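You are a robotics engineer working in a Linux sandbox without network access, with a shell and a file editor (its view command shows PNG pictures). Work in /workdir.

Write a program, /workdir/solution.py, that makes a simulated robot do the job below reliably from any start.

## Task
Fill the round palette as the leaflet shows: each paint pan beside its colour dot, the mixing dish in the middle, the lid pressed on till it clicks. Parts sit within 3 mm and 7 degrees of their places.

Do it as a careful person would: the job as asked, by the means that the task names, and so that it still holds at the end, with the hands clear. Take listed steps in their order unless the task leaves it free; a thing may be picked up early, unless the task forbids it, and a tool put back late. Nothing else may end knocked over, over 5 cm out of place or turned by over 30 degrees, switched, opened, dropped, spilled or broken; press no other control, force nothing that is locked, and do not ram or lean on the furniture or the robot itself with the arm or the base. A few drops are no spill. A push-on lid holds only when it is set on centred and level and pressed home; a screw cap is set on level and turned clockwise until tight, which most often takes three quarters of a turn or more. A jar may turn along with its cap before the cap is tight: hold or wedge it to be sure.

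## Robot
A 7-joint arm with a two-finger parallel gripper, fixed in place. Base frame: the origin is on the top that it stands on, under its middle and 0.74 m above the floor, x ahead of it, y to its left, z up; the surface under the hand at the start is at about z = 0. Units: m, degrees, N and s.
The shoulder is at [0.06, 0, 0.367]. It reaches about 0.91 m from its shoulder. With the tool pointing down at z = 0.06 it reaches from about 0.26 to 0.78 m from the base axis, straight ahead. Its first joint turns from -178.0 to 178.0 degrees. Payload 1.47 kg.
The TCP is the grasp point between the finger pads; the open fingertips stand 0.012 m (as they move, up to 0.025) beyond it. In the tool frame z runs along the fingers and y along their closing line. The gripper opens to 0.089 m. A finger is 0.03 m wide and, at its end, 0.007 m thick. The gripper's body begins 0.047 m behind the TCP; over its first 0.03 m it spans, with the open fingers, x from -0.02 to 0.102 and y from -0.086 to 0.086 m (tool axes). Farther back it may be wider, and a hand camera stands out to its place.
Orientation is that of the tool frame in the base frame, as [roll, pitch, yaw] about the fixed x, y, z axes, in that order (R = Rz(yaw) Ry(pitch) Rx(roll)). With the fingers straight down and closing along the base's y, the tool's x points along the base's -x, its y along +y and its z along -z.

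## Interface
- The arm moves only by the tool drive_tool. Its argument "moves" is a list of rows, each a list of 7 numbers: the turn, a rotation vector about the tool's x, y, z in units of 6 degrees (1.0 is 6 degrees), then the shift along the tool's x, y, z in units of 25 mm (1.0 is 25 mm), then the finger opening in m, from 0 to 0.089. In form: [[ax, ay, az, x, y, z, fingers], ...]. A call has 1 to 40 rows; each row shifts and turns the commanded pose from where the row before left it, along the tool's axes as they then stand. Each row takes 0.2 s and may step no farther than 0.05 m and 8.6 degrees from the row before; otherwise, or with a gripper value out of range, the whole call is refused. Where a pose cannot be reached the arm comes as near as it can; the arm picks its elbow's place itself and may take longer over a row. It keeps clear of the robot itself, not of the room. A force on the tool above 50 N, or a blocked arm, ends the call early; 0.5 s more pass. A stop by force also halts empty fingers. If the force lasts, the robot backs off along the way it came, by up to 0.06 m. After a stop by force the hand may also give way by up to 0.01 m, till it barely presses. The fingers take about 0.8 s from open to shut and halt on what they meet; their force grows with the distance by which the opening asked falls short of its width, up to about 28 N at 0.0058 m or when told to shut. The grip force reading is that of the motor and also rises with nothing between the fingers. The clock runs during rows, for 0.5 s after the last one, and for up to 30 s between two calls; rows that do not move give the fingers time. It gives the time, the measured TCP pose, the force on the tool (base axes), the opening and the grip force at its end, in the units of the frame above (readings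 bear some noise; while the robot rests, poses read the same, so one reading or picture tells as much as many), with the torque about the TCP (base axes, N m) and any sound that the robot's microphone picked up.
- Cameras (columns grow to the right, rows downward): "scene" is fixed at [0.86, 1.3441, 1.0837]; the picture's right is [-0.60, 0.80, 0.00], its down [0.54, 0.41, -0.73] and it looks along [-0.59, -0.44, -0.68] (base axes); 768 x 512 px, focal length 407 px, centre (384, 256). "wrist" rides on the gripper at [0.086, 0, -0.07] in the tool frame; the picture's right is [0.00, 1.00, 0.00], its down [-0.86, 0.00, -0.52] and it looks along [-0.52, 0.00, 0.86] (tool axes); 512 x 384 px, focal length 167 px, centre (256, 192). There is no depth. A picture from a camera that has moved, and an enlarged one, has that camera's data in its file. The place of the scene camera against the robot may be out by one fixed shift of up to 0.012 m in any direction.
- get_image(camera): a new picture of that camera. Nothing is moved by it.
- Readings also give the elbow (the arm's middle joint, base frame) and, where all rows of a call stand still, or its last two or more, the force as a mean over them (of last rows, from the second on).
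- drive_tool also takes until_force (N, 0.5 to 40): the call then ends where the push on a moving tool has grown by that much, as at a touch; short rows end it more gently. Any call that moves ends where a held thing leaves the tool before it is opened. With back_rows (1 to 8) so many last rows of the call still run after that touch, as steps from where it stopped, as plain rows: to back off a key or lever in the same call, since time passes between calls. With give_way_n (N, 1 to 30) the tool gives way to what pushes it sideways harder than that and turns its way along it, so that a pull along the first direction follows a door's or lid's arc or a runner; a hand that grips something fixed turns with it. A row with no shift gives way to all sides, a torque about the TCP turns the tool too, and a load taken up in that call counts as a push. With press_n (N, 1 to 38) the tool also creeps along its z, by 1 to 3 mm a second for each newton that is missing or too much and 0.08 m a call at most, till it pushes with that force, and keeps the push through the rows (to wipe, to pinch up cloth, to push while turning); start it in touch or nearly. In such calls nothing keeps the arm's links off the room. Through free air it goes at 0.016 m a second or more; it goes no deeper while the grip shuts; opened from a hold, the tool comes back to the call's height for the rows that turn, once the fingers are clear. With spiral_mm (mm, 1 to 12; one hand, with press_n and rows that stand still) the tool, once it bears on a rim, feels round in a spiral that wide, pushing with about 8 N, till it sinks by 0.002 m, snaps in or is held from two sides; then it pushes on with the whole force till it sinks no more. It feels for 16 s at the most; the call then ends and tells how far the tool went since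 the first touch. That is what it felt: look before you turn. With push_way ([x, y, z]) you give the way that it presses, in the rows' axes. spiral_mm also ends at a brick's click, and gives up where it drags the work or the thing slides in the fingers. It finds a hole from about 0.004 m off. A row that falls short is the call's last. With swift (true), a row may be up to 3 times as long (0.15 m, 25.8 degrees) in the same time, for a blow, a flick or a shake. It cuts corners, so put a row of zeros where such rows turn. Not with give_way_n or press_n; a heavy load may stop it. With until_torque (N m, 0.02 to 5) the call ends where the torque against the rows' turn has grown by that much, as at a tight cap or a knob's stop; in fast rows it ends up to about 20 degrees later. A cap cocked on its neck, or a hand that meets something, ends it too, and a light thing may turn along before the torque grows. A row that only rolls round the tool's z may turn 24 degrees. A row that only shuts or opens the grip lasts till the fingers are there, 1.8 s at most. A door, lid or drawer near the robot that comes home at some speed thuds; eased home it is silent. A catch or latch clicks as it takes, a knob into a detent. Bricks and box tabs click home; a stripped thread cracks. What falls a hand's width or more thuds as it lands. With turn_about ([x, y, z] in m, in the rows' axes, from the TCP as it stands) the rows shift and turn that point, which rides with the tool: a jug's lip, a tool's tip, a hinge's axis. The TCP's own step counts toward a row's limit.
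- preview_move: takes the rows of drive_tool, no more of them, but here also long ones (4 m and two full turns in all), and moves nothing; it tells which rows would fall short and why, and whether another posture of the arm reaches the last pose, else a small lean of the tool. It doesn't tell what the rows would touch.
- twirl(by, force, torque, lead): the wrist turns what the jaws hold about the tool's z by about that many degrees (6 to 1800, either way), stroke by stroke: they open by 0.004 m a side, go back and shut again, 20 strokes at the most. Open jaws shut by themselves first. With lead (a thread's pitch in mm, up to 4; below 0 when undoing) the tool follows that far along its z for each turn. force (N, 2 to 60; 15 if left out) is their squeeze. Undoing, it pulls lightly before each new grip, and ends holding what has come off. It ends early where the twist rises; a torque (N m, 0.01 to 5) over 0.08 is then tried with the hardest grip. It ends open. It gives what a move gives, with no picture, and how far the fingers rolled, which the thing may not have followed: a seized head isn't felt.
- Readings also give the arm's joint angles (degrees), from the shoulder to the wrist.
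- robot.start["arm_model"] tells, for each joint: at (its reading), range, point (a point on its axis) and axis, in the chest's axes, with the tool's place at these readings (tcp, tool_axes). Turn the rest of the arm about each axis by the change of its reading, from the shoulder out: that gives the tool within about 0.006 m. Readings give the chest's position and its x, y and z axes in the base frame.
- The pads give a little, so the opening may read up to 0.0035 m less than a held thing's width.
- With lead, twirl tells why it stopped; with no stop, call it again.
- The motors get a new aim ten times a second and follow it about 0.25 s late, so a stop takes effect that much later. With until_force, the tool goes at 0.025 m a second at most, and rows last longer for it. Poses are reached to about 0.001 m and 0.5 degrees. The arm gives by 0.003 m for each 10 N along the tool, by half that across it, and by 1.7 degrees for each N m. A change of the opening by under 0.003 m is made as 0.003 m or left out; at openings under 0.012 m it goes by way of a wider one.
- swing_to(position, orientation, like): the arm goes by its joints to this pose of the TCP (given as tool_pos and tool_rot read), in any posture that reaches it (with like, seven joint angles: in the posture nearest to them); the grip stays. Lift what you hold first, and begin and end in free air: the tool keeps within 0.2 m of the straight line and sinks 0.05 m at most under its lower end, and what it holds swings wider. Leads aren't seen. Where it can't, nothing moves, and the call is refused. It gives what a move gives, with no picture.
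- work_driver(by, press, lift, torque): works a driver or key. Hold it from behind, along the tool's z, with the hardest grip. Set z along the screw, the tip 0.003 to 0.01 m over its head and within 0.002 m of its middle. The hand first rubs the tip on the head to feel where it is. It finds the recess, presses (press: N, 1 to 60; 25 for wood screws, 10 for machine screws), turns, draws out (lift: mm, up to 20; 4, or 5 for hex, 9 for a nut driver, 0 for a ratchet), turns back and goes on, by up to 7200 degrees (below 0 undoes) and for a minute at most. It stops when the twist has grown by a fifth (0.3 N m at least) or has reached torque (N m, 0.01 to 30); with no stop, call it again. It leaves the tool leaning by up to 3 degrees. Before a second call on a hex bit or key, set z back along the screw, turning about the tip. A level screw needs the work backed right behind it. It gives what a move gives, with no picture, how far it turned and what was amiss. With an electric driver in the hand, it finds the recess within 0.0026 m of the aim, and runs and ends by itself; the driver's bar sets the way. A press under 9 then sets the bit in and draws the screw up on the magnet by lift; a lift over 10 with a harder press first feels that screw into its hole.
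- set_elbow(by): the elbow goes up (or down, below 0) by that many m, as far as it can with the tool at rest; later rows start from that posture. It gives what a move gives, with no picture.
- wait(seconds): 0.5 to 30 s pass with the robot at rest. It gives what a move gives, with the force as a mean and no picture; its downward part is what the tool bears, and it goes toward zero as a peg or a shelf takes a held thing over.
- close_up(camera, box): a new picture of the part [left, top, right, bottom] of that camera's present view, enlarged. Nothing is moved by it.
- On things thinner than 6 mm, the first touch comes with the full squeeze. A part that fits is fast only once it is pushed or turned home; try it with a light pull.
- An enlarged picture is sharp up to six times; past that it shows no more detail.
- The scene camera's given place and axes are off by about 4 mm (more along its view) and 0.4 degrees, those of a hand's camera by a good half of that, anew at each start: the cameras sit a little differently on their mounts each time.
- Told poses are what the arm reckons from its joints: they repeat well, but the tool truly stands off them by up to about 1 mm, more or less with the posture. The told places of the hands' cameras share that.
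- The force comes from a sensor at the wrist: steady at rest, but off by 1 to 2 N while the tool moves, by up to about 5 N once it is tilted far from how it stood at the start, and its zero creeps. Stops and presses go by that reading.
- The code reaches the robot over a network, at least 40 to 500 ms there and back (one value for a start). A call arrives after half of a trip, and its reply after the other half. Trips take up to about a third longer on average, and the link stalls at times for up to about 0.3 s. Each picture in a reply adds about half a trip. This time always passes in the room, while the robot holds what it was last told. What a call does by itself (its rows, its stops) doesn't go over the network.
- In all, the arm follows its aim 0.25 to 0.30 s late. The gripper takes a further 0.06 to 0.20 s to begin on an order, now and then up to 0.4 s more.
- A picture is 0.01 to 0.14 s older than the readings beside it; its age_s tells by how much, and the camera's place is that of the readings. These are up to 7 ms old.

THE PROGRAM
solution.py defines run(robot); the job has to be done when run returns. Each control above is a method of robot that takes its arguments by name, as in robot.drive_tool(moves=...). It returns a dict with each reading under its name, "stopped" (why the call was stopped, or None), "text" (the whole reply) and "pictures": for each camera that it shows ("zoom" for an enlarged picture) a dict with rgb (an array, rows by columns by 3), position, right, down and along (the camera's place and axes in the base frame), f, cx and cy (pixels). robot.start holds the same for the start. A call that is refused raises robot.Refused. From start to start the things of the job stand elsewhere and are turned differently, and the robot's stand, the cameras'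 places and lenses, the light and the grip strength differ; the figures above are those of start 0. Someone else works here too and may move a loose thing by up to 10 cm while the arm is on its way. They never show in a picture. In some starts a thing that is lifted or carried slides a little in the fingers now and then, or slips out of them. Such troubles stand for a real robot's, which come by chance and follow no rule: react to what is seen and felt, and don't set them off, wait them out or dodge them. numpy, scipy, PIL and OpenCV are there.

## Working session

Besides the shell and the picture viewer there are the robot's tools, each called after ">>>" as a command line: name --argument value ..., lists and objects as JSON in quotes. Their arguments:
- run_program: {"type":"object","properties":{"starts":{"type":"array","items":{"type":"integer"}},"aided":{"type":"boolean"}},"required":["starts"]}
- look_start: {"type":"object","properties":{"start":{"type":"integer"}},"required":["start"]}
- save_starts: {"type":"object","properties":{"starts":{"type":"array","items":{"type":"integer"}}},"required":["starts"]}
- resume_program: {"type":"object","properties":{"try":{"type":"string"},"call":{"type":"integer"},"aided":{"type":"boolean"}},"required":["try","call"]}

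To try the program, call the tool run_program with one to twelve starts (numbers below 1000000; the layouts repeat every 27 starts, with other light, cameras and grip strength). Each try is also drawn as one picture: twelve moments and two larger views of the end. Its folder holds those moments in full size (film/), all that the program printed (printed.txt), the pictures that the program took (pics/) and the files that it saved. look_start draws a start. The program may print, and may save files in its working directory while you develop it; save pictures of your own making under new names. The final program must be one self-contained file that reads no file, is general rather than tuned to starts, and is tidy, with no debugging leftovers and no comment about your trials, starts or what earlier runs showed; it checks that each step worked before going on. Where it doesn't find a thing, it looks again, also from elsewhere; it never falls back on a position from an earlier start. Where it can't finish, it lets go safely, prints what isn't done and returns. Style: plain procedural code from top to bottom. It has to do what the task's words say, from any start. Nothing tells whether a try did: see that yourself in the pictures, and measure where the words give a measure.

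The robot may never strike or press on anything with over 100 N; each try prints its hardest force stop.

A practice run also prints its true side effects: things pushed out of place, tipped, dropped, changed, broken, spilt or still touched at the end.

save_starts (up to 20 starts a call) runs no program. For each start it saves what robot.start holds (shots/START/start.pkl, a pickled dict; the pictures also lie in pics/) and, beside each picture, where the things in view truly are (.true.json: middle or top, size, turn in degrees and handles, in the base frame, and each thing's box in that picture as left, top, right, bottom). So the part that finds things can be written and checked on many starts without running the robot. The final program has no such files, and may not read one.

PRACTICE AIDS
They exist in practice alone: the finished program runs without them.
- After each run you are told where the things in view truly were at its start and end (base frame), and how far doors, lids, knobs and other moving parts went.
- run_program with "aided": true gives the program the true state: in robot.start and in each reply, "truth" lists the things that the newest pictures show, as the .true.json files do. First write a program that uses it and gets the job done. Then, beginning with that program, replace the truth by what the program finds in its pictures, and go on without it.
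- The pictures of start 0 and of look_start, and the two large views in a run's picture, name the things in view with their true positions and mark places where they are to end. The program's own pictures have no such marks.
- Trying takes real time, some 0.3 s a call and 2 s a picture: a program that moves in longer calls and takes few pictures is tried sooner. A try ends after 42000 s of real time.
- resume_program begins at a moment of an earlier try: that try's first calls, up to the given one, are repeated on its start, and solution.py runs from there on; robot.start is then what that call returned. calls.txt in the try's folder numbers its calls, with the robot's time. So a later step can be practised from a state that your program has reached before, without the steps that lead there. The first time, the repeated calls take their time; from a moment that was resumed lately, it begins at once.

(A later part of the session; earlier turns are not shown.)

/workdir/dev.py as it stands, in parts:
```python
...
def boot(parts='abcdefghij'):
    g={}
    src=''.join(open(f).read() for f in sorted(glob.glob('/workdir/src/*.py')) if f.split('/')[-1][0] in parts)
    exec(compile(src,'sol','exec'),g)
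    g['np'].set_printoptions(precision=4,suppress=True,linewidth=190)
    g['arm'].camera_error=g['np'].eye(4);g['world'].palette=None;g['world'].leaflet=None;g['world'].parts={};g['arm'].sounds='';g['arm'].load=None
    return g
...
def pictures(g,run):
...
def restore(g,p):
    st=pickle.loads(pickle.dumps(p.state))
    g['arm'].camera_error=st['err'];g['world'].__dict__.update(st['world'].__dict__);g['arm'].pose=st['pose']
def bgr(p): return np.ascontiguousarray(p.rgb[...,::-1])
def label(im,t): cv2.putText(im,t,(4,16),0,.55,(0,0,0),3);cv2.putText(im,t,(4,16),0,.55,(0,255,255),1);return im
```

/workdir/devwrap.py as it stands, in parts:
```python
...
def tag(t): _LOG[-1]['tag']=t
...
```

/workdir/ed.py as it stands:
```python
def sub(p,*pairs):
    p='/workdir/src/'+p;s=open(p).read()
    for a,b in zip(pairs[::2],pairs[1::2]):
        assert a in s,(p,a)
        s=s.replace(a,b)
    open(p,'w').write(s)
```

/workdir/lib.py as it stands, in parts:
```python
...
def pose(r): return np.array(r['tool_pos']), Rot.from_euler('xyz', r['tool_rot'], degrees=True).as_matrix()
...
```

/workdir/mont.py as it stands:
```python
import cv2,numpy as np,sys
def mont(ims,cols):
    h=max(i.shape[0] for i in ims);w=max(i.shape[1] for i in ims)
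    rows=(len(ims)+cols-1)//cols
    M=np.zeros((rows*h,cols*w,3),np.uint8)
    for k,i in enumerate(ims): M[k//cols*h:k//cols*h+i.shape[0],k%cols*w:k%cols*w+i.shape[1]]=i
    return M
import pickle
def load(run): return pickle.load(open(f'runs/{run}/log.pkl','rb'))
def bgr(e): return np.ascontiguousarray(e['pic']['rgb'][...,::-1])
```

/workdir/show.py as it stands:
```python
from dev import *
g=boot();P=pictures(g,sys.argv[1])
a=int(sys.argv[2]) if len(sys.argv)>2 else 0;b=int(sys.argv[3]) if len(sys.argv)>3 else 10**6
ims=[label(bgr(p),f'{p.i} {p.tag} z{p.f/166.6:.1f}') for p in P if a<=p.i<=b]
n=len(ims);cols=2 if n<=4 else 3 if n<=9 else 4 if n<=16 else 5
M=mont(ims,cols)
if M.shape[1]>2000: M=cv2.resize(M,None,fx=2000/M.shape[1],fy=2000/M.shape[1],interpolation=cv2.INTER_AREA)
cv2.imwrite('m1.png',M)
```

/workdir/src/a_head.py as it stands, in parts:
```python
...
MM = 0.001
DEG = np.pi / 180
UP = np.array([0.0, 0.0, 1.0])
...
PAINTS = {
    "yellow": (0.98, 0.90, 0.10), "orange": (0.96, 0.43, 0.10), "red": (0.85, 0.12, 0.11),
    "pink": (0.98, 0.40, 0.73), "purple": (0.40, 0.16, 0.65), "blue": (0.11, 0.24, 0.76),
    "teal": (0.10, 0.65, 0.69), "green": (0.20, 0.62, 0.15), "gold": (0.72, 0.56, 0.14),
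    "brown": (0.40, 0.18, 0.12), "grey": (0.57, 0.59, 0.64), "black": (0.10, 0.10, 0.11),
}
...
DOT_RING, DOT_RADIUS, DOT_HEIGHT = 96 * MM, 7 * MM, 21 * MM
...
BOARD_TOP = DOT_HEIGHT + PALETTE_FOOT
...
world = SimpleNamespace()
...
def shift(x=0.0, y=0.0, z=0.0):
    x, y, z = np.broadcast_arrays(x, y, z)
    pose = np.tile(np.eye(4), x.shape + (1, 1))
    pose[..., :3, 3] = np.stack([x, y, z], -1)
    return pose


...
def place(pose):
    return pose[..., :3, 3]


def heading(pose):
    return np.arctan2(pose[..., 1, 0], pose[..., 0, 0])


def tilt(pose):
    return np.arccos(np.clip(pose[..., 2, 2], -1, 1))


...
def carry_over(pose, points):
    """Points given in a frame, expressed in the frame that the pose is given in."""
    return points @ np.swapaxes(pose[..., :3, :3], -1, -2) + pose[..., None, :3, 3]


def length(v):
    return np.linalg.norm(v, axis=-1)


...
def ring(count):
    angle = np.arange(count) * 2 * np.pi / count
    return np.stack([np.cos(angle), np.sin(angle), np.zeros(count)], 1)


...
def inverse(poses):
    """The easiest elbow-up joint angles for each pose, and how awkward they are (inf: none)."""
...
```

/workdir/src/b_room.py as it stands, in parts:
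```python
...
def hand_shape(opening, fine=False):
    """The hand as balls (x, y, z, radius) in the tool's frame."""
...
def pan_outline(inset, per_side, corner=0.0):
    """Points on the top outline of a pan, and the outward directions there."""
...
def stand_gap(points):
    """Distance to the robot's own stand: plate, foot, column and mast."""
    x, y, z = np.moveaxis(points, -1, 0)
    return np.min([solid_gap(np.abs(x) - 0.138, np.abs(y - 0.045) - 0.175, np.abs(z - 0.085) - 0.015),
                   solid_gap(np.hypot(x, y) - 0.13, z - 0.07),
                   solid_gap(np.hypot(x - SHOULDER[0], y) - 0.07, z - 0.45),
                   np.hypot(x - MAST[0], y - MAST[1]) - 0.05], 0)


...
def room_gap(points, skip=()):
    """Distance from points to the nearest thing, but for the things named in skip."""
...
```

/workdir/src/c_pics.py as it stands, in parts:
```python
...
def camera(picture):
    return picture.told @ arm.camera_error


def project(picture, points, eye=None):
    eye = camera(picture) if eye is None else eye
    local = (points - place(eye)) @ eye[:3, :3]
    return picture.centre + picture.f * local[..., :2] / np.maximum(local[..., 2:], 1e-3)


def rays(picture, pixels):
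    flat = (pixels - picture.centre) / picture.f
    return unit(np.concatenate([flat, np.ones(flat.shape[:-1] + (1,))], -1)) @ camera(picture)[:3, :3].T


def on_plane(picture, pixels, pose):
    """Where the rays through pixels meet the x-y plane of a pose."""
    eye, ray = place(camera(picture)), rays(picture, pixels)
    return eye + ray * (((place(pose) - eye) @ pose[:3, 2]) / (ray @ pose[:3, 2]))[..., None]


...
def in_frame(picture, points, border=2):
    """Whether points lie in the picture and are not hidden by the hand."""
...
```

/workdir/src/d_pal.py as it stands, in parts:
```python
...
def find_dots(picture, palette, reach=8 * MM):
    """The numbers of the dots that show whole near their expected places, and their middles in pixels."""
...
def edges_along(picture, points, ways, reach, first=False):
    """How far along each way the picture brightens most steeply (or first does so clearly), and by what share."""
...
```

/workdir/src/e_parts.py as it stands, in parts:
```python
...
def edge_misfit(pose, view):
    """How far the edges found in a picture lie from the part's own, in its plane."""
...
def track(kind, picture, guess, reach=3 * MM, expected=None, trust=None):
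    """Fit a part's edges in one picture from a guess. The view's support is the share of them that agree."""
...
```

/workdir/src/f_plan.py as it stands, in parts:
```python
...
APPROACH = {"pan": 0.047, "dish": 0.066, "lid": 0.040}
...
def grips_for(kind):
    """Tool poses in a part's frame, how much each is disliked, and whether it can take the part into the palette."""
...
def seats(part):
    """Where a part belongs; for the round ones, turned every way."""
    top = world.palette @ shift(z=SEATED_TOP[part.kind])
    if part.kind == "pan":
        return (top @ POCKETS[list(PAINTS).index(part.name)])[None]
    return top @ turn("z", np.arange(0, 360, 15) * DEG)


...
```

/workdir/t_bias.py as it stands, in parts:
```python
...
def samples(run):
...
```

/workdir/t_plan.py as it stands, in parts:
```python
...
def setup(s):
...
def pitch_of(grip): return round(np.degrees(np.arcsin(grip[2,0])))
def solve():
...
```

View /workdir/start0/pics/000_scene.png

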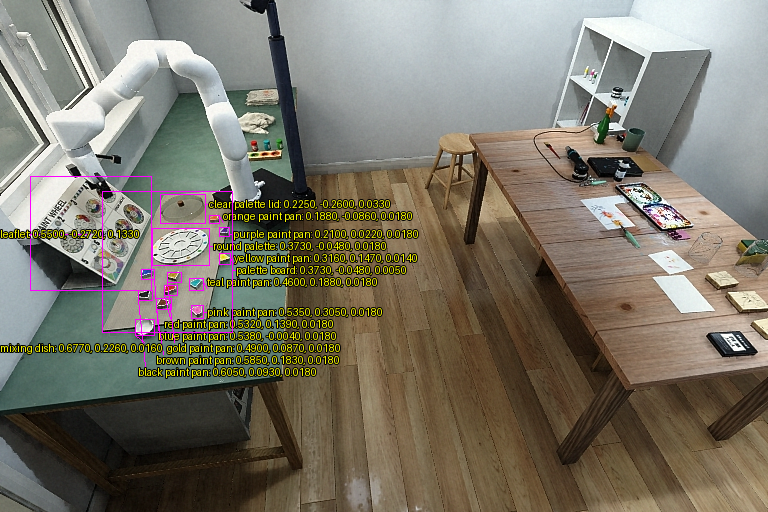

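```bash
cd /workdir && (timeout 550 python3 t_plan.py 0 2 6 9 10 12 13 > p1.txt 2>&1 &  timeout 550 python3 t_plan.py 16 20 21 23 1 3 4 > p2.txt 2>&1; wait); cat p1.txt p2.txt
```

```text
0 yel15|ora*-35 15|red0|pin25|pur*35 25|blu15|tea15|gre*25 15|gol35|bro25|gre25|bla25|dis25|lid0 11
2 yel25|ora65/(3.8)|red25|pin25|pur*-35/ 25|blu25|tea15|gre*15 15|gol0|bro25|gre*25 25|bla25|dis25|lid0 6
6 yel0|ora*25 25|red25|pin25|pur*35 15|blu15|tea25|gre*25 15|gol0|bro25|gre25|bla25|dis25|lid0 11
9 yel15|ora25|red25|pin35|pur15|blu25|tea25|gre*45/ 25|gol25|bro25|gre*35/ 25|bla35|dis45|lid0 6
10 yel25|ora45|red25|pin25|pur35/|blu25|tea25|gre*25 25|gol35|bro*35 25|gre*25 25|bla25|dis55|lid0 4
12 yel25|ora15|red25|pin25|pur*55/(2.8) 15|blu25|tea25|gre*25 0|gol15|bro35|gre55|bla25|dis25|lid0 8
13 yel25|ora25|red25|pin25|pur15|blu25|tea25|gre15/|gol25|bro25|gre*-25 25|bla25|dis25|lid0 7
16 yel25|ora*25 25|red25|pin25|pur15|blu25|tea25|gre*25 25|gol25|bro25|gre*25 25|bla~35|dis25|lid0 8
20 yel15|ora45|red15|pin25|pur15|blu25|tea25|gre*25 25|gol25|bro35|gre*25 25|bla25|dis25|lid0 5
21 yel25|ora0|red25|pin25|pur25|blu25|tea35|gre15/|gol25|bro25|gre*-25 25|bla25|dis25|lid0 5
23 yel15|ora*25 25|red0|pin25|pur FAIL|blu25|tea15|gre*25 15|gol25|bro25|gre25|bla25|dis25|lid0 5
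1 yel25|ora*25 25|red25|pin25|pur15|blu25|tea25|gre*25 25|gol25|bro25|gre*25 25|bla25|dis25|lid0 7
3 yel0|ora*25 25|red15|pin15|pur*25 15|blu15|tea15|gre15|gol15|bro25|gre25|bla25|dis25|lid0 13
4 yel0|ora45|red25|pin15|pur25|blu25|tea25|gre*25 25|gol25|bro25|gre*25 25|bla25|dis25|lid0 6
```

```bash
cd /workdir && (timeout 550 python3 t_plan.py 5 7 8 11 14 15 17 > p1.txt 2>&1 &  timeout 550 python3 t_plan.py 18 19 22 24 25 26 > p2.txt 2>&1; wait); cat p1.txt p2.txt; cat t_dbg.py; python3 - <<'E'
from t_plan import *
for s in (23,0,6,12,2):
    B=setup(s);print(s,place(B),heading(B)/DEG)
    for n in('purple','orange','green','grey'):
        p=world.parts[n];print('  ',n,place(p.pose),round(heading(p.pose)/DEG),round(tilt(p.pose)/DEG),'standgap',stand_gap(place(p.pose)[None]))
E
```

```text
5 yel0|ora35|red25|pin25|pur15|blu25|tea25|gre*45/ 25|gol25|bro25|gre*35/ 25|bla25|dis25|lid0 10
7 yel15|ora35|red25|pin25|pur35|blu25|tea25|gre*45/ 25|gol35|bro25|gre*35/ 25|bla25|dis25|lid0 6
8 yel0|ora45|red25|pin25|pur15|blu25|tea35|gre*25 25|gol25|bro25|gre*25 25|bla25|dis25|lid0 7
11 yel25|ora45|red25|pin25|pur25|blu25|tea25|gre*25 25|gol35|bro25|gre*25 25|bla25|dis25|lid0 5
14 yel0|ora35|red25|pin*45 25|pur*25 15|blu25|tea25|gre*45/ 25|gol25|bro25|gre*35/ 25|bla25|dis25|lid0 15
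15 yel15|ora35|red25|pin*25 25|pur45/|blu25|tea25|gre*45/ 25|gol25|bro25|gre*35/ 25|bla25|dis25|lid0 7
17 yel15|ora*25 25|red25|pin*25 25|pur*35 25|blu25|tea25|gre*45/ 25|gol25|bro25|gre*35/ 25|bla25|dis25|lid0 14
18 yel15|ora*25 25|red25|pin25|pur15|blu25|tea25|gre*45/ 25/|gol25|bro25|gre*35/ 25|bla25|dis25|lid0 12
19 yel25|ora35|red25|pin25|pur25|blu25|tea25|gre*45/ 25|gol25|bro25|gre*35/ 25|bla25|dis25|lid0 8
22 yel25|ora15|red25|pin25|pur*35 15|blu25|tea35|gre*45/ 25|gol25|bro15|gre*35/ 25|bla25|dis25|lid0 13
24 yel25|ora25|red25|pin25|pur*35 15|blu25|tea25|gre*45/ 25/|gol25|bro25|gre*35/ 25|bla25|dis25|lid0 10
25 yel0|ora35|red25|pin25|pur*25 15|blu25|tea15|gre*45/ 25|gol25|bro25|gre*35/ 25|bla25|dis25|lid0 9
26 yel15|ora35|red25|pin25|pur15|blu25|tea25|gre*45/ 25|gol25|bro25|gre*35/ 25|bla25|dis35|lid0 7
from t_plan import *
s,name=int(sys.argv[1]),sys.argv[2]
setup(s)
for p in world.parts.values():
    if p.name==name: break
    p.pose=seats(p)[0]
print(place(p.pose),heading(p.pose)/DEG,tilt(p.pose)/DEG)
G,d,f=grips_for(p.kind);T=p.pose@G
q,c=inverse(T);gap=clearance(T,hand_shape(APPROACH[p.kind],True),[name])
c1=stance_cost(T,UP*STAND_OFF,APPROACH[p.kind],[name]);c2=stance_cost(T,-T[:,:3,2]*STAND_OFF,APPROACH[p.kind],[name])
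on=seating_cost(p,seats(p)[0]@G)
for k in range(len(G)):
    if gap[k]>-float(sys.argv[3]) and (np.isfinite(c[k]) or '-v' in sys.argv): print(k,pitch_of(G[k]),f[k],'yaw',round(heading(T[k])/DEG),'ik %.1f gap %.1f up %.1f along %.1f on %.1f'%(c[k],gap[k]*1000,c1[k],c2[k],on[k]),np.degrees(q[k]).round())
pk=parking_places(p);print(place(pk[0][::12]),pk[1].reshape(-1,12).round(1))
23 [ 0.373 -0.048  0.   ] -135.0
   purple [ 0.156 -0.049  0.026] 38 0 standgap [0.0335]
   orange [ 0.136 -0.129  0.026] -155 0 standgap [0.044]
   green [ 0.09  -0.175  0.026] -155 0 standgap [0.0629]
   grey [ 0.045 -0.221  0.026] -143 0 standgap [0.0955]
0 [ 0.373 -0.048  0.   ] -135.0
   purple [0.21  0.022 0.026] -55 0 standgap [0.0811]
   orange [ 0.188 -0.086  0.026] 61 0 standgap [0.0666]
   green [ 0.09  -0.175  0.026] -155 0 standgap [0.0629]
   grey [ 0.045 -0.221  0.026] -143 0 standgap [0.0955]
6 [ 0.373 -0.048  0.   ] -135.0
   purple [ 0.202 -0.004  0.026] -107 0 standgap [0.072]
   orange [ 0.136 -0.129  0.026] -155 0 standgap [0.044]
   green [ 0.0902 -0.1753  0.026 ] -155 0 standgap [0.0631]
   grey [ 0.0442 -0.2212  0.026 ] -143 0 standgap [0.0956]
12 [0.298 0.23  0.   ] -90.0
   purple [0.156 0.082 0.026] 93 0 standgap [0.0462]
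   orange [0.235 0.022 0.026] 178 0 standgap [0.106]
   green [ 0.188 -0.06   0.026] -110 0 standgap [0.0666]
   grey [ 0.188 -0.125  0.026] -98 0 standgap [0.0666]
2 [ 0.23  -0.298  0.   ] -180.0
   purple [ 0.127 -0.152  0.026] 36 0 standgap [0.0492]
   orange [ 0.005 -0.188  0.026] 160 0 standgap [0.0581]
   green [-0.06  -0.188  0.026] 160 0 standgap [0.0673]
   grey [-0.125 -0.188  0.026] 172 0 standgap [0.0728]
```

```bash
cd /workdir && python3 an.py 015_start50 | head -40; ls runs/015_start50 runs/015_start50/film
```

```text
== 015_start50
     40   73.4 plan_fetch yellow at [0.414 0.142 0.026] pitch 15 cost 0.3 fits True along False skew False
  51  100.0 measure_grip True change [-0.5  0.5  0.6  1.9  5.2 -0.5] err [2.1 0.3 0.9] tilt 5.6/0 yaw -0.1
  52  100.0 locate_palette True moved [ 1.2  0.4  0.   0.   0.  -0. ]
  55  108.1 lower False off [ 0.7  0.3  4.2  0.3 -0.3 -0.3] F [0.2, 0.4, 0.2] stop
     67  127.1 plan_fetch orange at [ 0.137 -0.129  0.031] pitch -35 cost 1.8 fits False along True skew False
  71  135.3 come_to False err [0.8 0.3 0.4] tilt 0.0/0 yaw -0.8
     71  135.3 plan_fetch orange at [ 0.137 -0.129  0.027] pitch 25 cost 1.7 fits False along True skew False
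  78  147.8 come_to TROUBLE it is not where it was
    127  254.9 plan_fetch red at [0.53 0.14 0.03] pitch 0 cost 0.7 fits True along False skew False
 139  279.4 locate_palette True moved [-0.5  1.2  0.   0.   0.   0. ]
 142  287.3 lower False off [-0.5  0.7  4.8  0.2 -0.1  0.1] F [-0.1, 0.4, 0.9] stop
    154  306.0 plan_fetch pink at [0.518 0.281 0.03 ] pitch 25 cost 0.2 fits True along False skew False
 166  331.3 locate_palette True moved [-0.1 -2.   0.   0.   0.   0. ]
    173  343.9 plan_fetch purple at [ 0.158 -0.047  0.026] pitch 55 cost 3.0 fits False along True skew False
 183  362.9 take TROUBLE the fingers do not close on it
    184  365.2 plan_fetch purple at [ 0.155 -0.049  0.026] pitch 45 cost 3.5 fits False along True skew True
 187  368.6 come_to False err [-1.6 -0.4 -0.5] tilt 0.0/0 yaw -0.2
    188  372.0 plan_fetch purple at [ 0.15  -0.052  0.026] pitch 55 cost 4.0 fits False along True skew True
 197  393.2 take TROUBLE the fingers do not close on it
    254  517.1 plan_fetch purple at [ 0.13  -0.068  0.027] pitch 55 cost 4.8 fits False along True skew True
 260  531.5 come_to TROUBLE it is not where it was
    297  603.6 plan_fetch purple at [ 0.125 -0.073  0.026] pitch 65 cost 6.2 fits False along True skew False
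 309  633.0 take TROUBLE the fingers do not close on it
    310  636.2 plan_fetch purple at [ 0.127 -0.073  0.027] pitch 55 cost 6.1 fits False along True skew True
 314  639.5 come_to TROUBLE it is not where it was
    353  714.7 plan_fetch purple at [ 0.124 -0.077  0.03 ] pitch 65 cost 8.4 fits False along True skew True
 364  744.4 take TROUBLE the fingers do not close on it
    365  746.6 plan_fetch blue at [ 0.552 -0.032  0.031] pitch 15 cost 0.3 fits True along False skew False
 376  767.1 in_place blue False [  67.3 -227.5  -12.    -0.    -0.    70.1] err [  5.8 -53.8  -0.3] tilt 0.0/0 yaw -0.4
    376  767.1 plan_fetch blue at [ 0.553 -0.03   0.026] pitch 15 cost 0.3 fits True along False skew False
 379  773.9 come_to False err [ 0.3 -1.3 -0.5] tilt 0.0/0 yaw -0.9
    379  773.9 plan_fetch blue at [0.547 0.023 0.026] pitch 15 cost 0.3 fits True along False skew False
 391  798.4 locate_palette True moved [1.1 1.  0.  0.  0.  0. ]
    398  810.9 plan_fetch teal at [0.453 0.221 0.026] pitch 15 cost 0.5 fits True along False skew False
 411  846.0 measure_grip True change [-0.4 -1.2  3.2 -0.5 -2.2 -1. ] err [ 1.4 -0.4  3.9] tilt 2.3/1 yaw -0.7
    419  858.6 plan_fetch green at [ 0.092 -0.177  0.026] pitch -25 cost 1.4 fits False along False skew False
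 420  861.8 come_to TROUBLE there is no clear way for the hand
    420  861.8 plan_fetch green at [ 0.092 -0.177  0.026] pitch 25 cost 1.6 fits False along False skew False
 430  878.9 in_reach NO would fall short: row 9, 10, 11 (row 9: joint 7 at its end (1 is at the shoulder); short by 0.019 m and 14.0 degrees; another posture of the arm reaches the last pose
runs/015_start50:
calls.txt
film
film.png
log.pkl
notes.txt
pics
printed.txt
solution.py

runs/015_start50/film:
00_0s.png
01_35s.png
02_77s.png
03_115s.png
04_165s.png
05_242s.png
06_381s.png
07_540s.png
08_705s.png
09_826s.png
10_968s.png
11_1112s.png
```

```bash
cd /workdir && python3 t_dbg.py 23 purple 0.004 -v | head -60; python3 show.py 015_start50 173 183
```

```text
[ 0.156 -0.049  0.026] 38.0 0.0
[[ 0.4    0.14   0.026]
 [ 0.52   0.28   0.026]
 [ 0.6    0.1    0.026]
 [ 0.38  -0.22   0.026]] [[1.2 1.3 1.3 1.3 1.1 1.  1.5 2.1 1.1 1.  1.2 1.4]
 [1.6 1.1 1.5 1.3 1.2 1.1 1.3 3.2 1.4 1.1 1.2 1.3]
 [1.4 1.5 1.6 1.4 1.4 1.3 2.6 2.  1.3 1.4 1.5 1.6]
 [1.9 1.9 1.7 1.6 2.  2.9 1.8 1.6 1.7 2.1 1.9 1.7]]
```

View /workdir/m1.png

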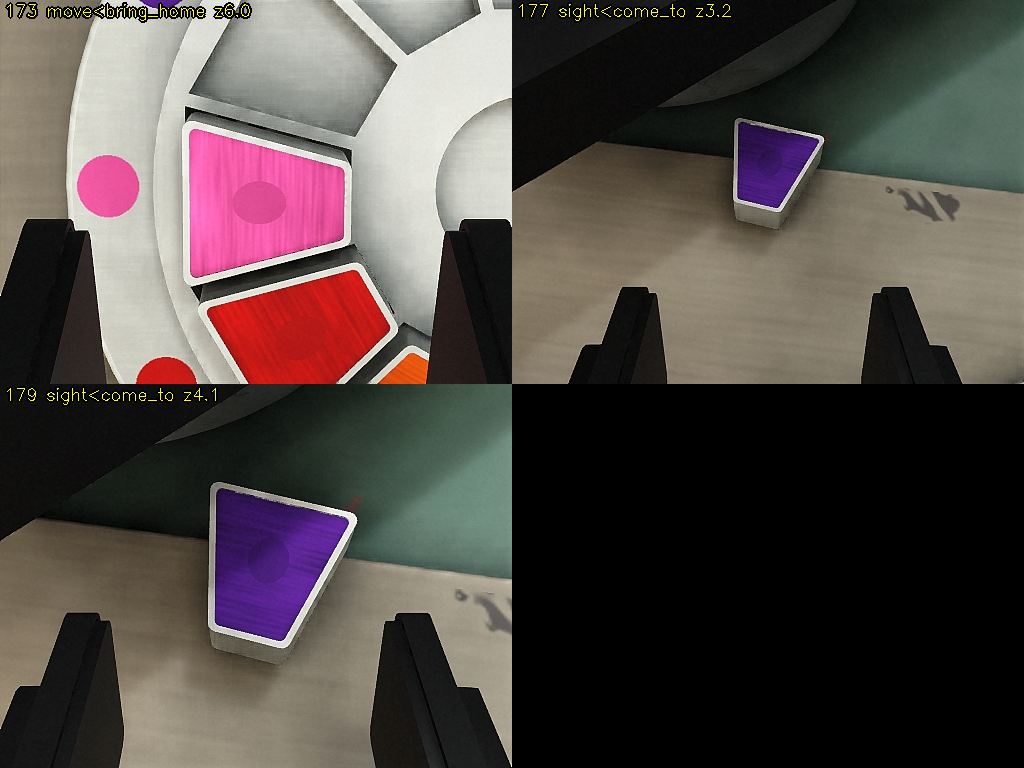

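```bash
cd /workdir && cat > t_why.py <<'E'
from t_plan import *
s,name=int(sys.argv[1]),sys.argv[2]
setup(s)
for p in world.parts.values():
    if p.name==name: break
    p.pose=seats(p)[0]
G,d,f=grips_for(p.kind);T=p.pose@G
q,c=inverse(T);H=hand_shape(APPROACH[p.kind],True)
for k in range(len(G)):
    pts=carry_over(T[k],H[:,:3]);sg=stand_gap(pts)-H[:,3];rg=room_gap(pts,[name])-H[:,3];fl=pts[:,2]-BOARD_TOP*(H[:,3]>0)-H[:,3]
    if min(rg.min(),fl.min())>-float(sys.argv[3]): print(k,pitch_of(G[k]),f[k],'yaw',round(heading(T[k])/DEG),'ik %.1f'%c[k],'stand %.1f'%(sg.min()*1000),(H[sg.argmin()]*1000).round(),'room %.1f'%(rg.min()*1000),'floor %.1f'%(fl.min()*1000),np.degrees(q[k]).round())
E
python3 t_why.py 23 purple 0.02; python3 - <<'E'
import cv2
im=cv2.imread('/workdir/shots/23/pics/000_scene.png');cv2.imwrite('/workdir/m1.png',cv2.resize(im[130:340,90:370],None,fx=4,fy=4,interpolation=cv2.INTER_CUBIC))
E
```

```text
5 25 True yaw -142 ik 2.7 stand -15.5 [  0.  57. -36.  16.] room -19.5 floor 18.2 [ -58.   12.   40.  175.  -71.   30. -163.]
11 35 True yaw -142 ik 1.9 stand -13.0 [  0.  57. -36.  16.] room -17.0 floor 18.1 [ 62.  21. -43. 174.   6.  24. 153.]
13 35 True yaw -142 ik 1.9 stand -15.3 [  0.  57. -36.  16.] room -19.3 floor 18.1 [ 62.  21. -44. 174.   6.  23. 153.]
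15 35 True yaw -142 ik 1.8 stand -10.6 [  0.  57. -36.  16.] room -14.6 floor 18.1 [ 63.  21. -43. 174.   6.  24. 153.]
41 45 True yaw -142 ik 1.2 stand -7.8 [  0.  57. -36.  16.] room -11.8 floor 17.9 [ 59.  28. -36. 166.   6.  35. 155.]
43 45 True yaw -142 ik 1.2 stand -10.2 [  0.  57. -36.  16.] room -14.2 floor 17.9 [ 59.  28. -36. 166.   6.  35. 155.]
45 45 True yaw -142 ik 1.2 stand -5.4 [  0.  57. -36.  16.] room -9.4 floor 17.9 [ 59.  28. -36. 165.   6.  35. 156.]
46 45 False yaw 143 ik 0.9 stand -12.1 [  0. -57. -36.  16.] room -16.1 floor 14.9 [ -73.   29.   32.  159.  -23.   45. -158.]
51 55 True yaw -142 ik 1.0 stand -2.9 [16. 30. 23.  0.] room -6.9 floor 16.8 [ 56.  36. -31. 157.   6.  46. 157.]
53 55 True yaw -142 ik 1.0 stand -4.6 [16. 30. 23.  0.] room -8.6 floor 16.8 [ 56.  36. -31. 157.   6.  45. 157.]
55 55 True yaw -142 ik 1.0 stand -1.2 [16. 30. 23.  0.] room -5.2 floor 16.8 [ 56.  36. -31. 156.   5.  46. 158.]
56 55 False yaw 143 ik 1.1 stand -4.5 [  0. -57. -36.  16.] room -8.5 floor 13.8 [ -68.   37.   28.  150.  -19.   55. -160.]
61 65 True yaw -142 ik 1.1 stand -2.6 [16. 30. 23.  0.] room -6.6 floor 14.6 [ 53.  45. -27. 148.   5.  55. 159.]
63 65 True yaw -142 ik 1.1 stand -4.3 [16. 30. 23.  0.] room -8.3 floor 14.6 [ 53.  45. -27. 149.   5.  55. 159.]
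65 65 True yaw -142 ik 1.1 stand -0.9 [16. 30. 23.  0.] room -4.9 floor 14.6 [ 54.  45. -27. 148.   5.  56. 159.]
66 65 False yaw 143 ik 1.2 stand -3.1 [ 16. -30.  23.   0.] room -7.1 floor 11.6 [ -64.   45.   24.  141.  -17.   66. -161.]
74 -25 False yaw 38 ik 1.9 stand -15.5 [  0. -57. -36.  16.] room -19.5 floor 18.2 [-21.   9.   7. 176. -63.  23.  12.]
80 -35 False yaw 38 ik 1.0 stand -13.0 [  0. -57. -36.  16.] room -17.0 floor 18.1 [ -6.  14.   4. 171. -46.  32.   7.]
82 -35 False yaw 38 ik 1.1 stand -15.3 [  0. -57. -36.  16.] room -19.3 floor 18.1 [ -8.  14.   5. 171. -48.  32.   8.]
84 -35 False yaw 38 ik 1.0 stand -10.6 [  0. -57. -36.  16.] room -14.6 floor 18.1 [ -5.  14.   4. 171. -45.  32.   7.]
90 -45 False yaw 38 ik 0.3 stand -7.8 [  0. -57. -36.  16.] room -11.8 floor 6.0 [  8.  21.  -0. 164. -34.  41.   4.]
92 -45 False yaw 38 ik 0.4 stand -10.2 [  0. -57. -36.  16.] room -14.2 floor 6.0 [  7.  21.   0. 164. -35.  40.   4.]
94 -45 False yaw 38 ik 0.3 stand -5.4 [  0. -57. -36.  16.] room -9.4 floor 6.0 [  9.  21.  -1. 164. -32.  41.   3.]
97 -45 False yaw -37 ik 0.1 stand -12.1 [  0.  57. -36.  16.] room -16.1 floor 3.0 [-32.  23.   1. 160.   6.  42.   0.]
```

View /workdir/m1.png

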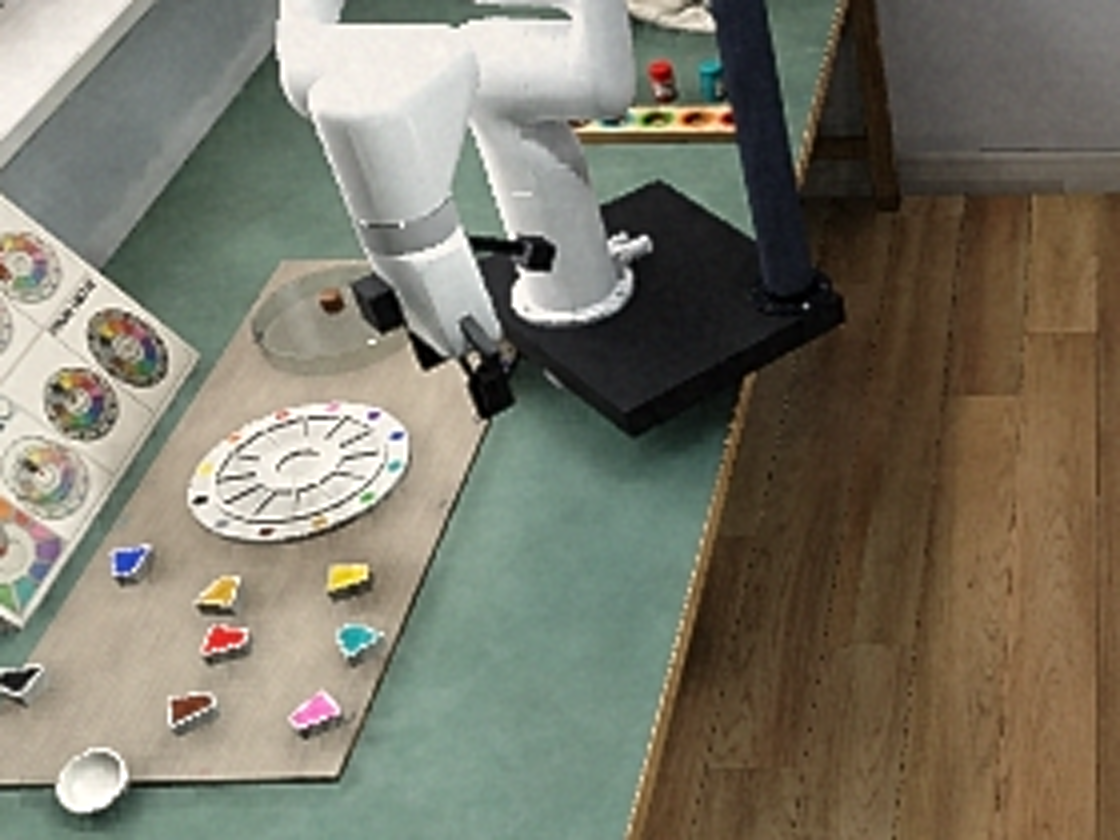

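```bash
cd /workdir && cat > t_foot.py <<'E'
from dev import *
g=boot();globals().update(g)
P=pictures(g,'015_start50');ims=[]
for p in P:
    if not 173<p.i<365: continue
    restore(g,p)
    foot=ring(90)*0.13
    if in_frame(p,foot[(foot[:,0]>0.09)]).mean()<0.25 or place(p.told)[2]>0.26: continue
    im=(255*(bgr(p)/255.)**0.5).astype(np.uint8)
    for r,z,c in((0.13,0,(0,0,255)),(0.11,0,(0,255,0))):
        for u,v in project(p,ring(180)*r+UP*z): 
            if abs(u)<3000 and abs(v)<3000: cv2.circle(im,(int(u),int(v)),1,c,-1)
    for z in(0.07,0.1):
        for u,v in project(p,np.array([[.138,y,z] for y in np.arange(-.13,.22,.004)]+[[x,-.13,z] for x in np.arange(-.138,.138,.004)])):
            if abs(u)<3000 and abs(v)<3000: cv2.circle(im,(int(u),int(v)),1,(255,255,0),-1)
    ims.append(label(im,f'{p.i} {place(p.told).round(2)}'))
print(len(ims));cv2.imwrite('m1.png',mont(ims[::max(1,len(ims)//9)][:9],3))
E
python3 t_foot.py
```

```text
28
```

View /workdir/m1.png

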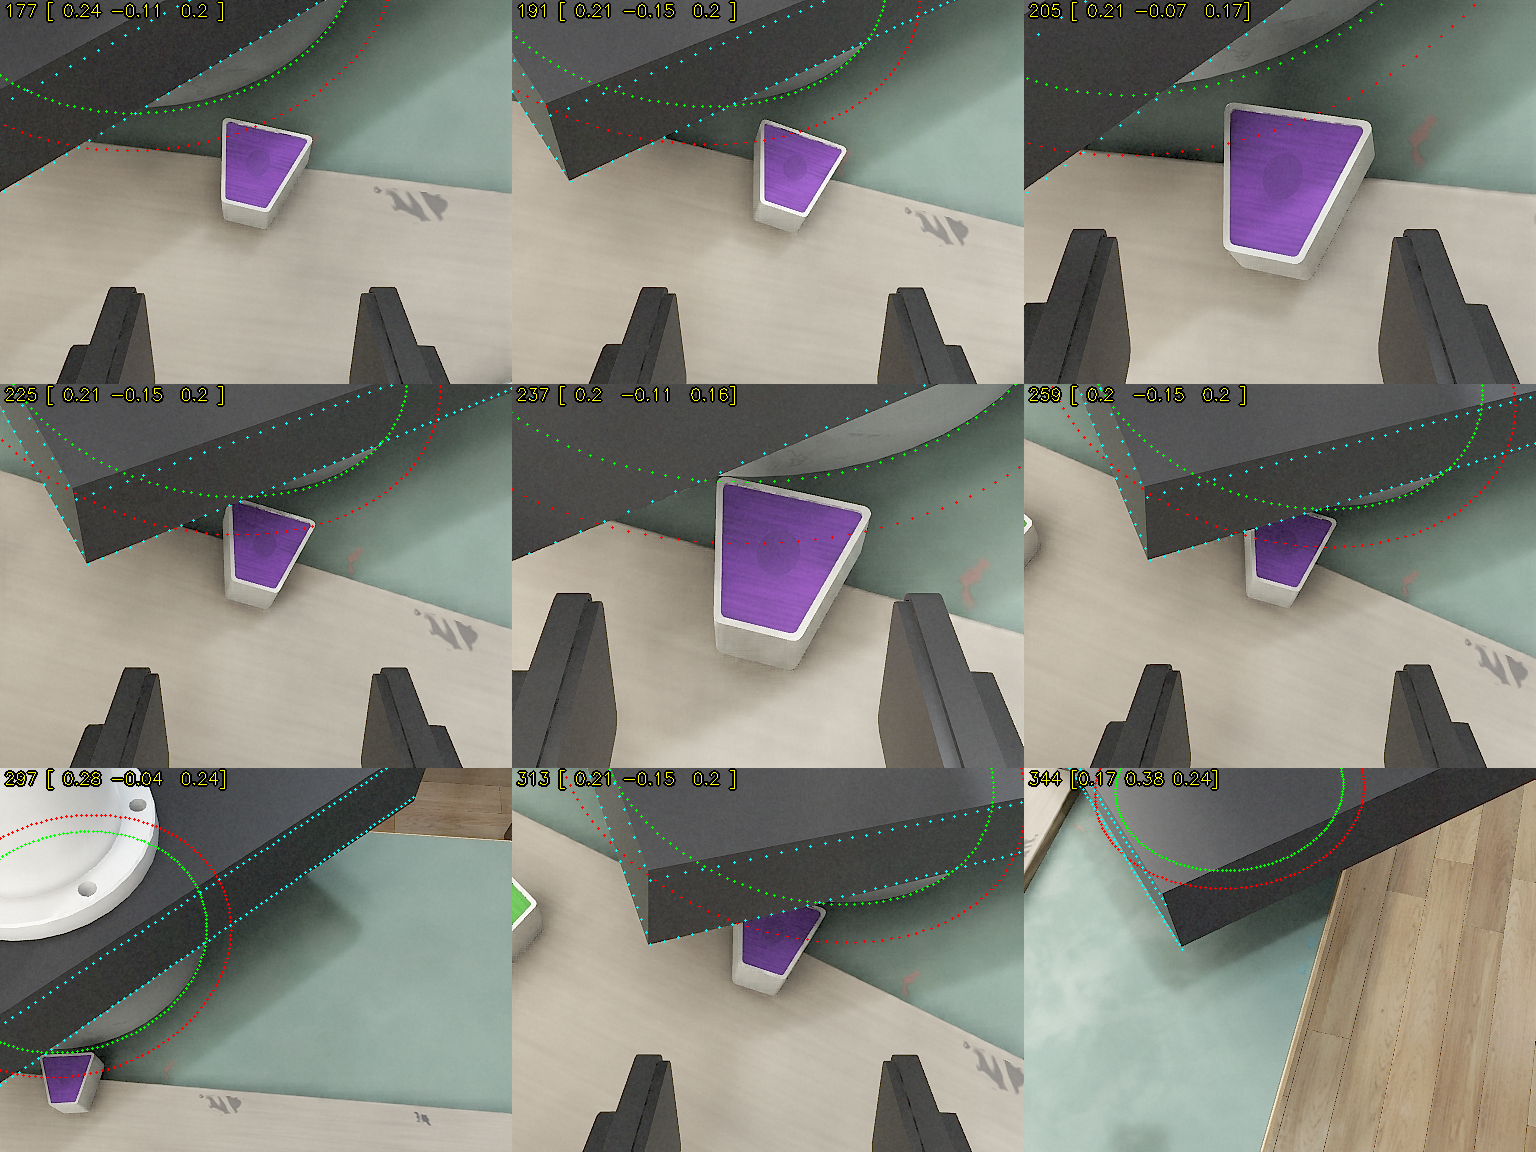

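```bash
cd /workdir && cat > t_foot2.py <<'E'
from dev import *
g=boot();globals().update(g)
P={p.i:p for p in pictures(g,'015_start50')}
restore(g,P[191])
def tri(obs):
    A=np.zeros((3,3));b=np.zeros(3)
    for i,(u,v) in obs.items():
        p=P[i];r=rays(p,np.array([u,v],float));e=place(camera(p));M=np.eye(3)-np.outer(r,r);A+=M;b+=M@e
    return np.linalg.solve(A,b)
def atz(i,u,v,z): return on_plane(P[i],np.array([u,v],float),shift(z=z))
for z in(.06,.07,.08): print('bottom corner',z,atz(191,570-512,180,z),atz(225,88,562-384,z),atz(313,649-512,943-768,z),atz(344,1182-1024,944-768,z),atz(297,413,798-768,z))
for z in(.1,.11,.12,.13): print('top corner',z,atz(191,546-512,104,z),atz(225,74,490-384,z),atz(313,646-512,871-768,z),atz(344,1162-1024,893-768,z))
for i,u,v in((177,150,107),(177,250,95),(177,330,30),(205,1180-1024,83),(205,1300-1024,48),(237,780-512,476-384),(237,1000-512,400-384),(297,100,1047-768),(297,195,975-768)): 
    x=atz(i,u,v,0);print(i,x,length(x))
E
python3 t_foot2.py
```

```text
bottom corner 0.06 [ 0.132  -0.1287  0.06  ] [ 0.1321 -0.1284  0.06  ] [ 0.1323 -0.1287  0.06  ] [0.1347 0.2042 0.06  ] [0.1293 0.2324 0.06  ]
bottom corner 0.07 [ 0.1374 -0.13    0.07  ] [ 0.1373 -0.1298  0.07  ] [ 0.1374 -0.1302  0.07  ] [0.1365 0.2141 0.07  ] [0.1377 0.2175 0.07  ]
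bottom corner 0.08 [ 0.1427 -0.1313  0.08  ] [ 0.1425 -0.1313  0.08  ] [ 0.1426 -0.1318  0.08  ] [0.1382 0.224  0.08  ] [0.1461 0.2025 0.08  ]
top corner 0.1 [ 0.1349 -0.1295  0.1   ] [ 0.1355 -0.1293  0.1   ] [ 0.1354 -0.1302  0.1   ] [0.1366 0.2106 0.1   ]
top corner 0.11 [ 0.1421 -0.1312  0.11  ] [ 0.1424 -0.1313  0.11  ] [ 0.1423 -0.1322  0.11  ] [0.1387 0.2229 0.11  ]
top corner 0.12 [ 0.1492 -0.1329  0.12  ] [ 0.1492 -0.1332  0.12  ] [ 0.1492 -0.1342  0.12  ] [0.1409 0.2351 0.12  ]
top corner 0.13 [ 0.1564 -0.1347  0.13  ] [ 0.1561 -0.1351  0.13  ] [ 0.156  -0.1362  0.13  ] [0.143  0.2474 0.13  ]
177 [ 0.089  -0.0592  0.    ] 0.10684651817474819
177 [ 0.1118 -0.0185  0.    ] 0.11334096267041041
177 [0.1049 0.0365 0.    ] 0.11106727171590176
205 [ 0.0906 -0.0573  0.    ] 0.1072098874117547
205 [ 0.1054 -0.0229  0.    ] 0.10786928992606705
237 [ 0.0996 -0.0425  0.    ] 0.10831619484857426
237 [0.106  0.0295 0.    ] 0.11008736529952125
297 [ 0.1013 -0.0433  0.    ] 0.11014975153431572
297 [ 0.098   0.0504 -0.    ] 0.11022831206365563
```

```bash
cd /workdir && python3 - <<'E'
from ed import sub
sub('b_room.py','np.abs(z - 0.085) - 0.015','np.abs(z - 0.088) - 0.018','np.hypot(x, y) - 0.13, z - 0.07','np.hypot(x, y) - 0.11, z - 0.07')
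E
python3 t_plan.py 23 2 12 0
cat > t_bloom.py <<'E'
from t_bias import *
def dot_bloom(run):
    out=[]
    for p in pictures(g,run):
        if not p.tag.startswith('look_at<calib'): continue
        restore(g,p);nums,pix=find_dots(p,world.palette)
        for n,px in zip(nums,pix):
            mid=on_plane(p,px,world.palette);o=ring(24);off,st=edges_along(p,mid+o*DOT_RADIUS,o,1.5*MM)
            pixel=length(mid-place(p.told))/p.f
            out.append([DOT_RADIUS+np.median(off),pixel])
    return np.array(out)
for run in sys.argv[1:]:
    D=dot_bloom(run);R=[]
    for p,n,pose in list(samples(run))[::2]:
        v=track('pan',p,pose,3*MM,pose,np.array([1,1,.01*MM,.01*DEG,.01*DEG,1]))
        if v is None or v.support<.7: continue
        pixel=length(v.eye-place(v.pose))/p.f
        res=edge_misfit(v.pose,v)-pixel/2
        sides=[np.median(res[(v.ways@w)>.99]) if ((v.ways@w)>.99).sum()>4 else np.nan for w in pan_outline(0,1)[1]]
        R.append([pixel,np.mean(sides),list(PAINTS).index(n)])
    R=np.array(R);R=R[np.isfinite(R).all(1)];b=-R[:,1]/(R[:,0]+.25*MM);near=R[:,0]<.35*MM
    print(run,'dots: r %.2f px %.2f bloom %.2f'%(*np.median(D,0)/MM,np.median((7.33*MM-D[:,0])/(D[:,1]+.25*MM))),'pans near %.2f sd %.2f (%d) far %.2f sd %.2f (%d)'%(np.median(b[near]),b[near].std(),near.sum(),np.median(b[~near]),b[~near].std(),(~near).sum()),np.array([np.median(b[R[:,2]==k]) for k in range(12)]).round(1))
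E
(python3 t_bloom.py 014_start11 015_start36 015_start43 013_start35 > p1.txt 2>&1 & python3 t_bloom.py 015_start47 015_start50 013_start10 013_start13 > p2.txt 2>&1; wait); grep -hv -i warn p1.txt p2.txt | grep dots
```

```text
23 yel15|ora*25 25|red0|pin25|pur~55/(4.3)|blu25|tea15|gre*25 15|gol25|bro25|gre25|bla25|dis25|lid0 6
2 yel25|ora65/(3.8)|red25|pin25|pur*-35/ 25|blu25|tea15|gre*15 15|gol0|bro25|gre*25 25|bla25|dis25|lid0 6
12 yel25|ora15|red25|pin25|pur*45/ 15|blu25|tea25|gre*25 0|gol15|bro35|gre55|bla25|dis25|lid0 8
0 yel15|ora*-35 15|red0|pin25|pur*35 25|blu15|tea15|gre*25 15|gol35|bro25|gre25|bla25|dis25|lid0 11
014_start11 dots: r 7.12 px 0.74 bloom 0.21 pans near 0.36 sd 0.06 (14) far 0.26 sd 0.07 (62) [0.2 0.3 0.3 0.2 0.3 0.3 0.3 0.3 0.3 0.3 0.2 0.3]
015_start36 dots: r 7.00 px 0.72 bloom 0.35 pans near 0.53 sd 0.09 (19) far 0.45 sd 0.07 (75) [0.5 0.5 0.6 0.4 0.6 0.5 0.4 0.4 0.5 0.5 0.4 0.5]
015_start43 dots: r 6.87 px 0.76 bloom 0.48 pans near 0.62 sd 0.10 (29) far 0.61 sd 0.11 (110) [0.6 0.6 0.6 0.5 0.7 0.7 0.7 0.6 0.5 0.6 0.4 0.6]
015_start47 dots: r 7.01 px 0.74 bloom 0.32 pans near 0.39 sd 0.11 (18) far 0.37 sd 0.10 (66) [0.5 0.4 0.4 0.3 0.4 0.4 0.5 0.4 0.3 0.4 0.3 0.4]
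015_start50 dots: r 7.17 px 0.70 bloom 0.18 pans near 0.18 sd 0.12 (15) far 0.23 sd 0.07 (45) [0.2 0.2 0.2 0.2 0.3 0.2 0.2 0.2 0.2 0.2 0.2 0.2]
```

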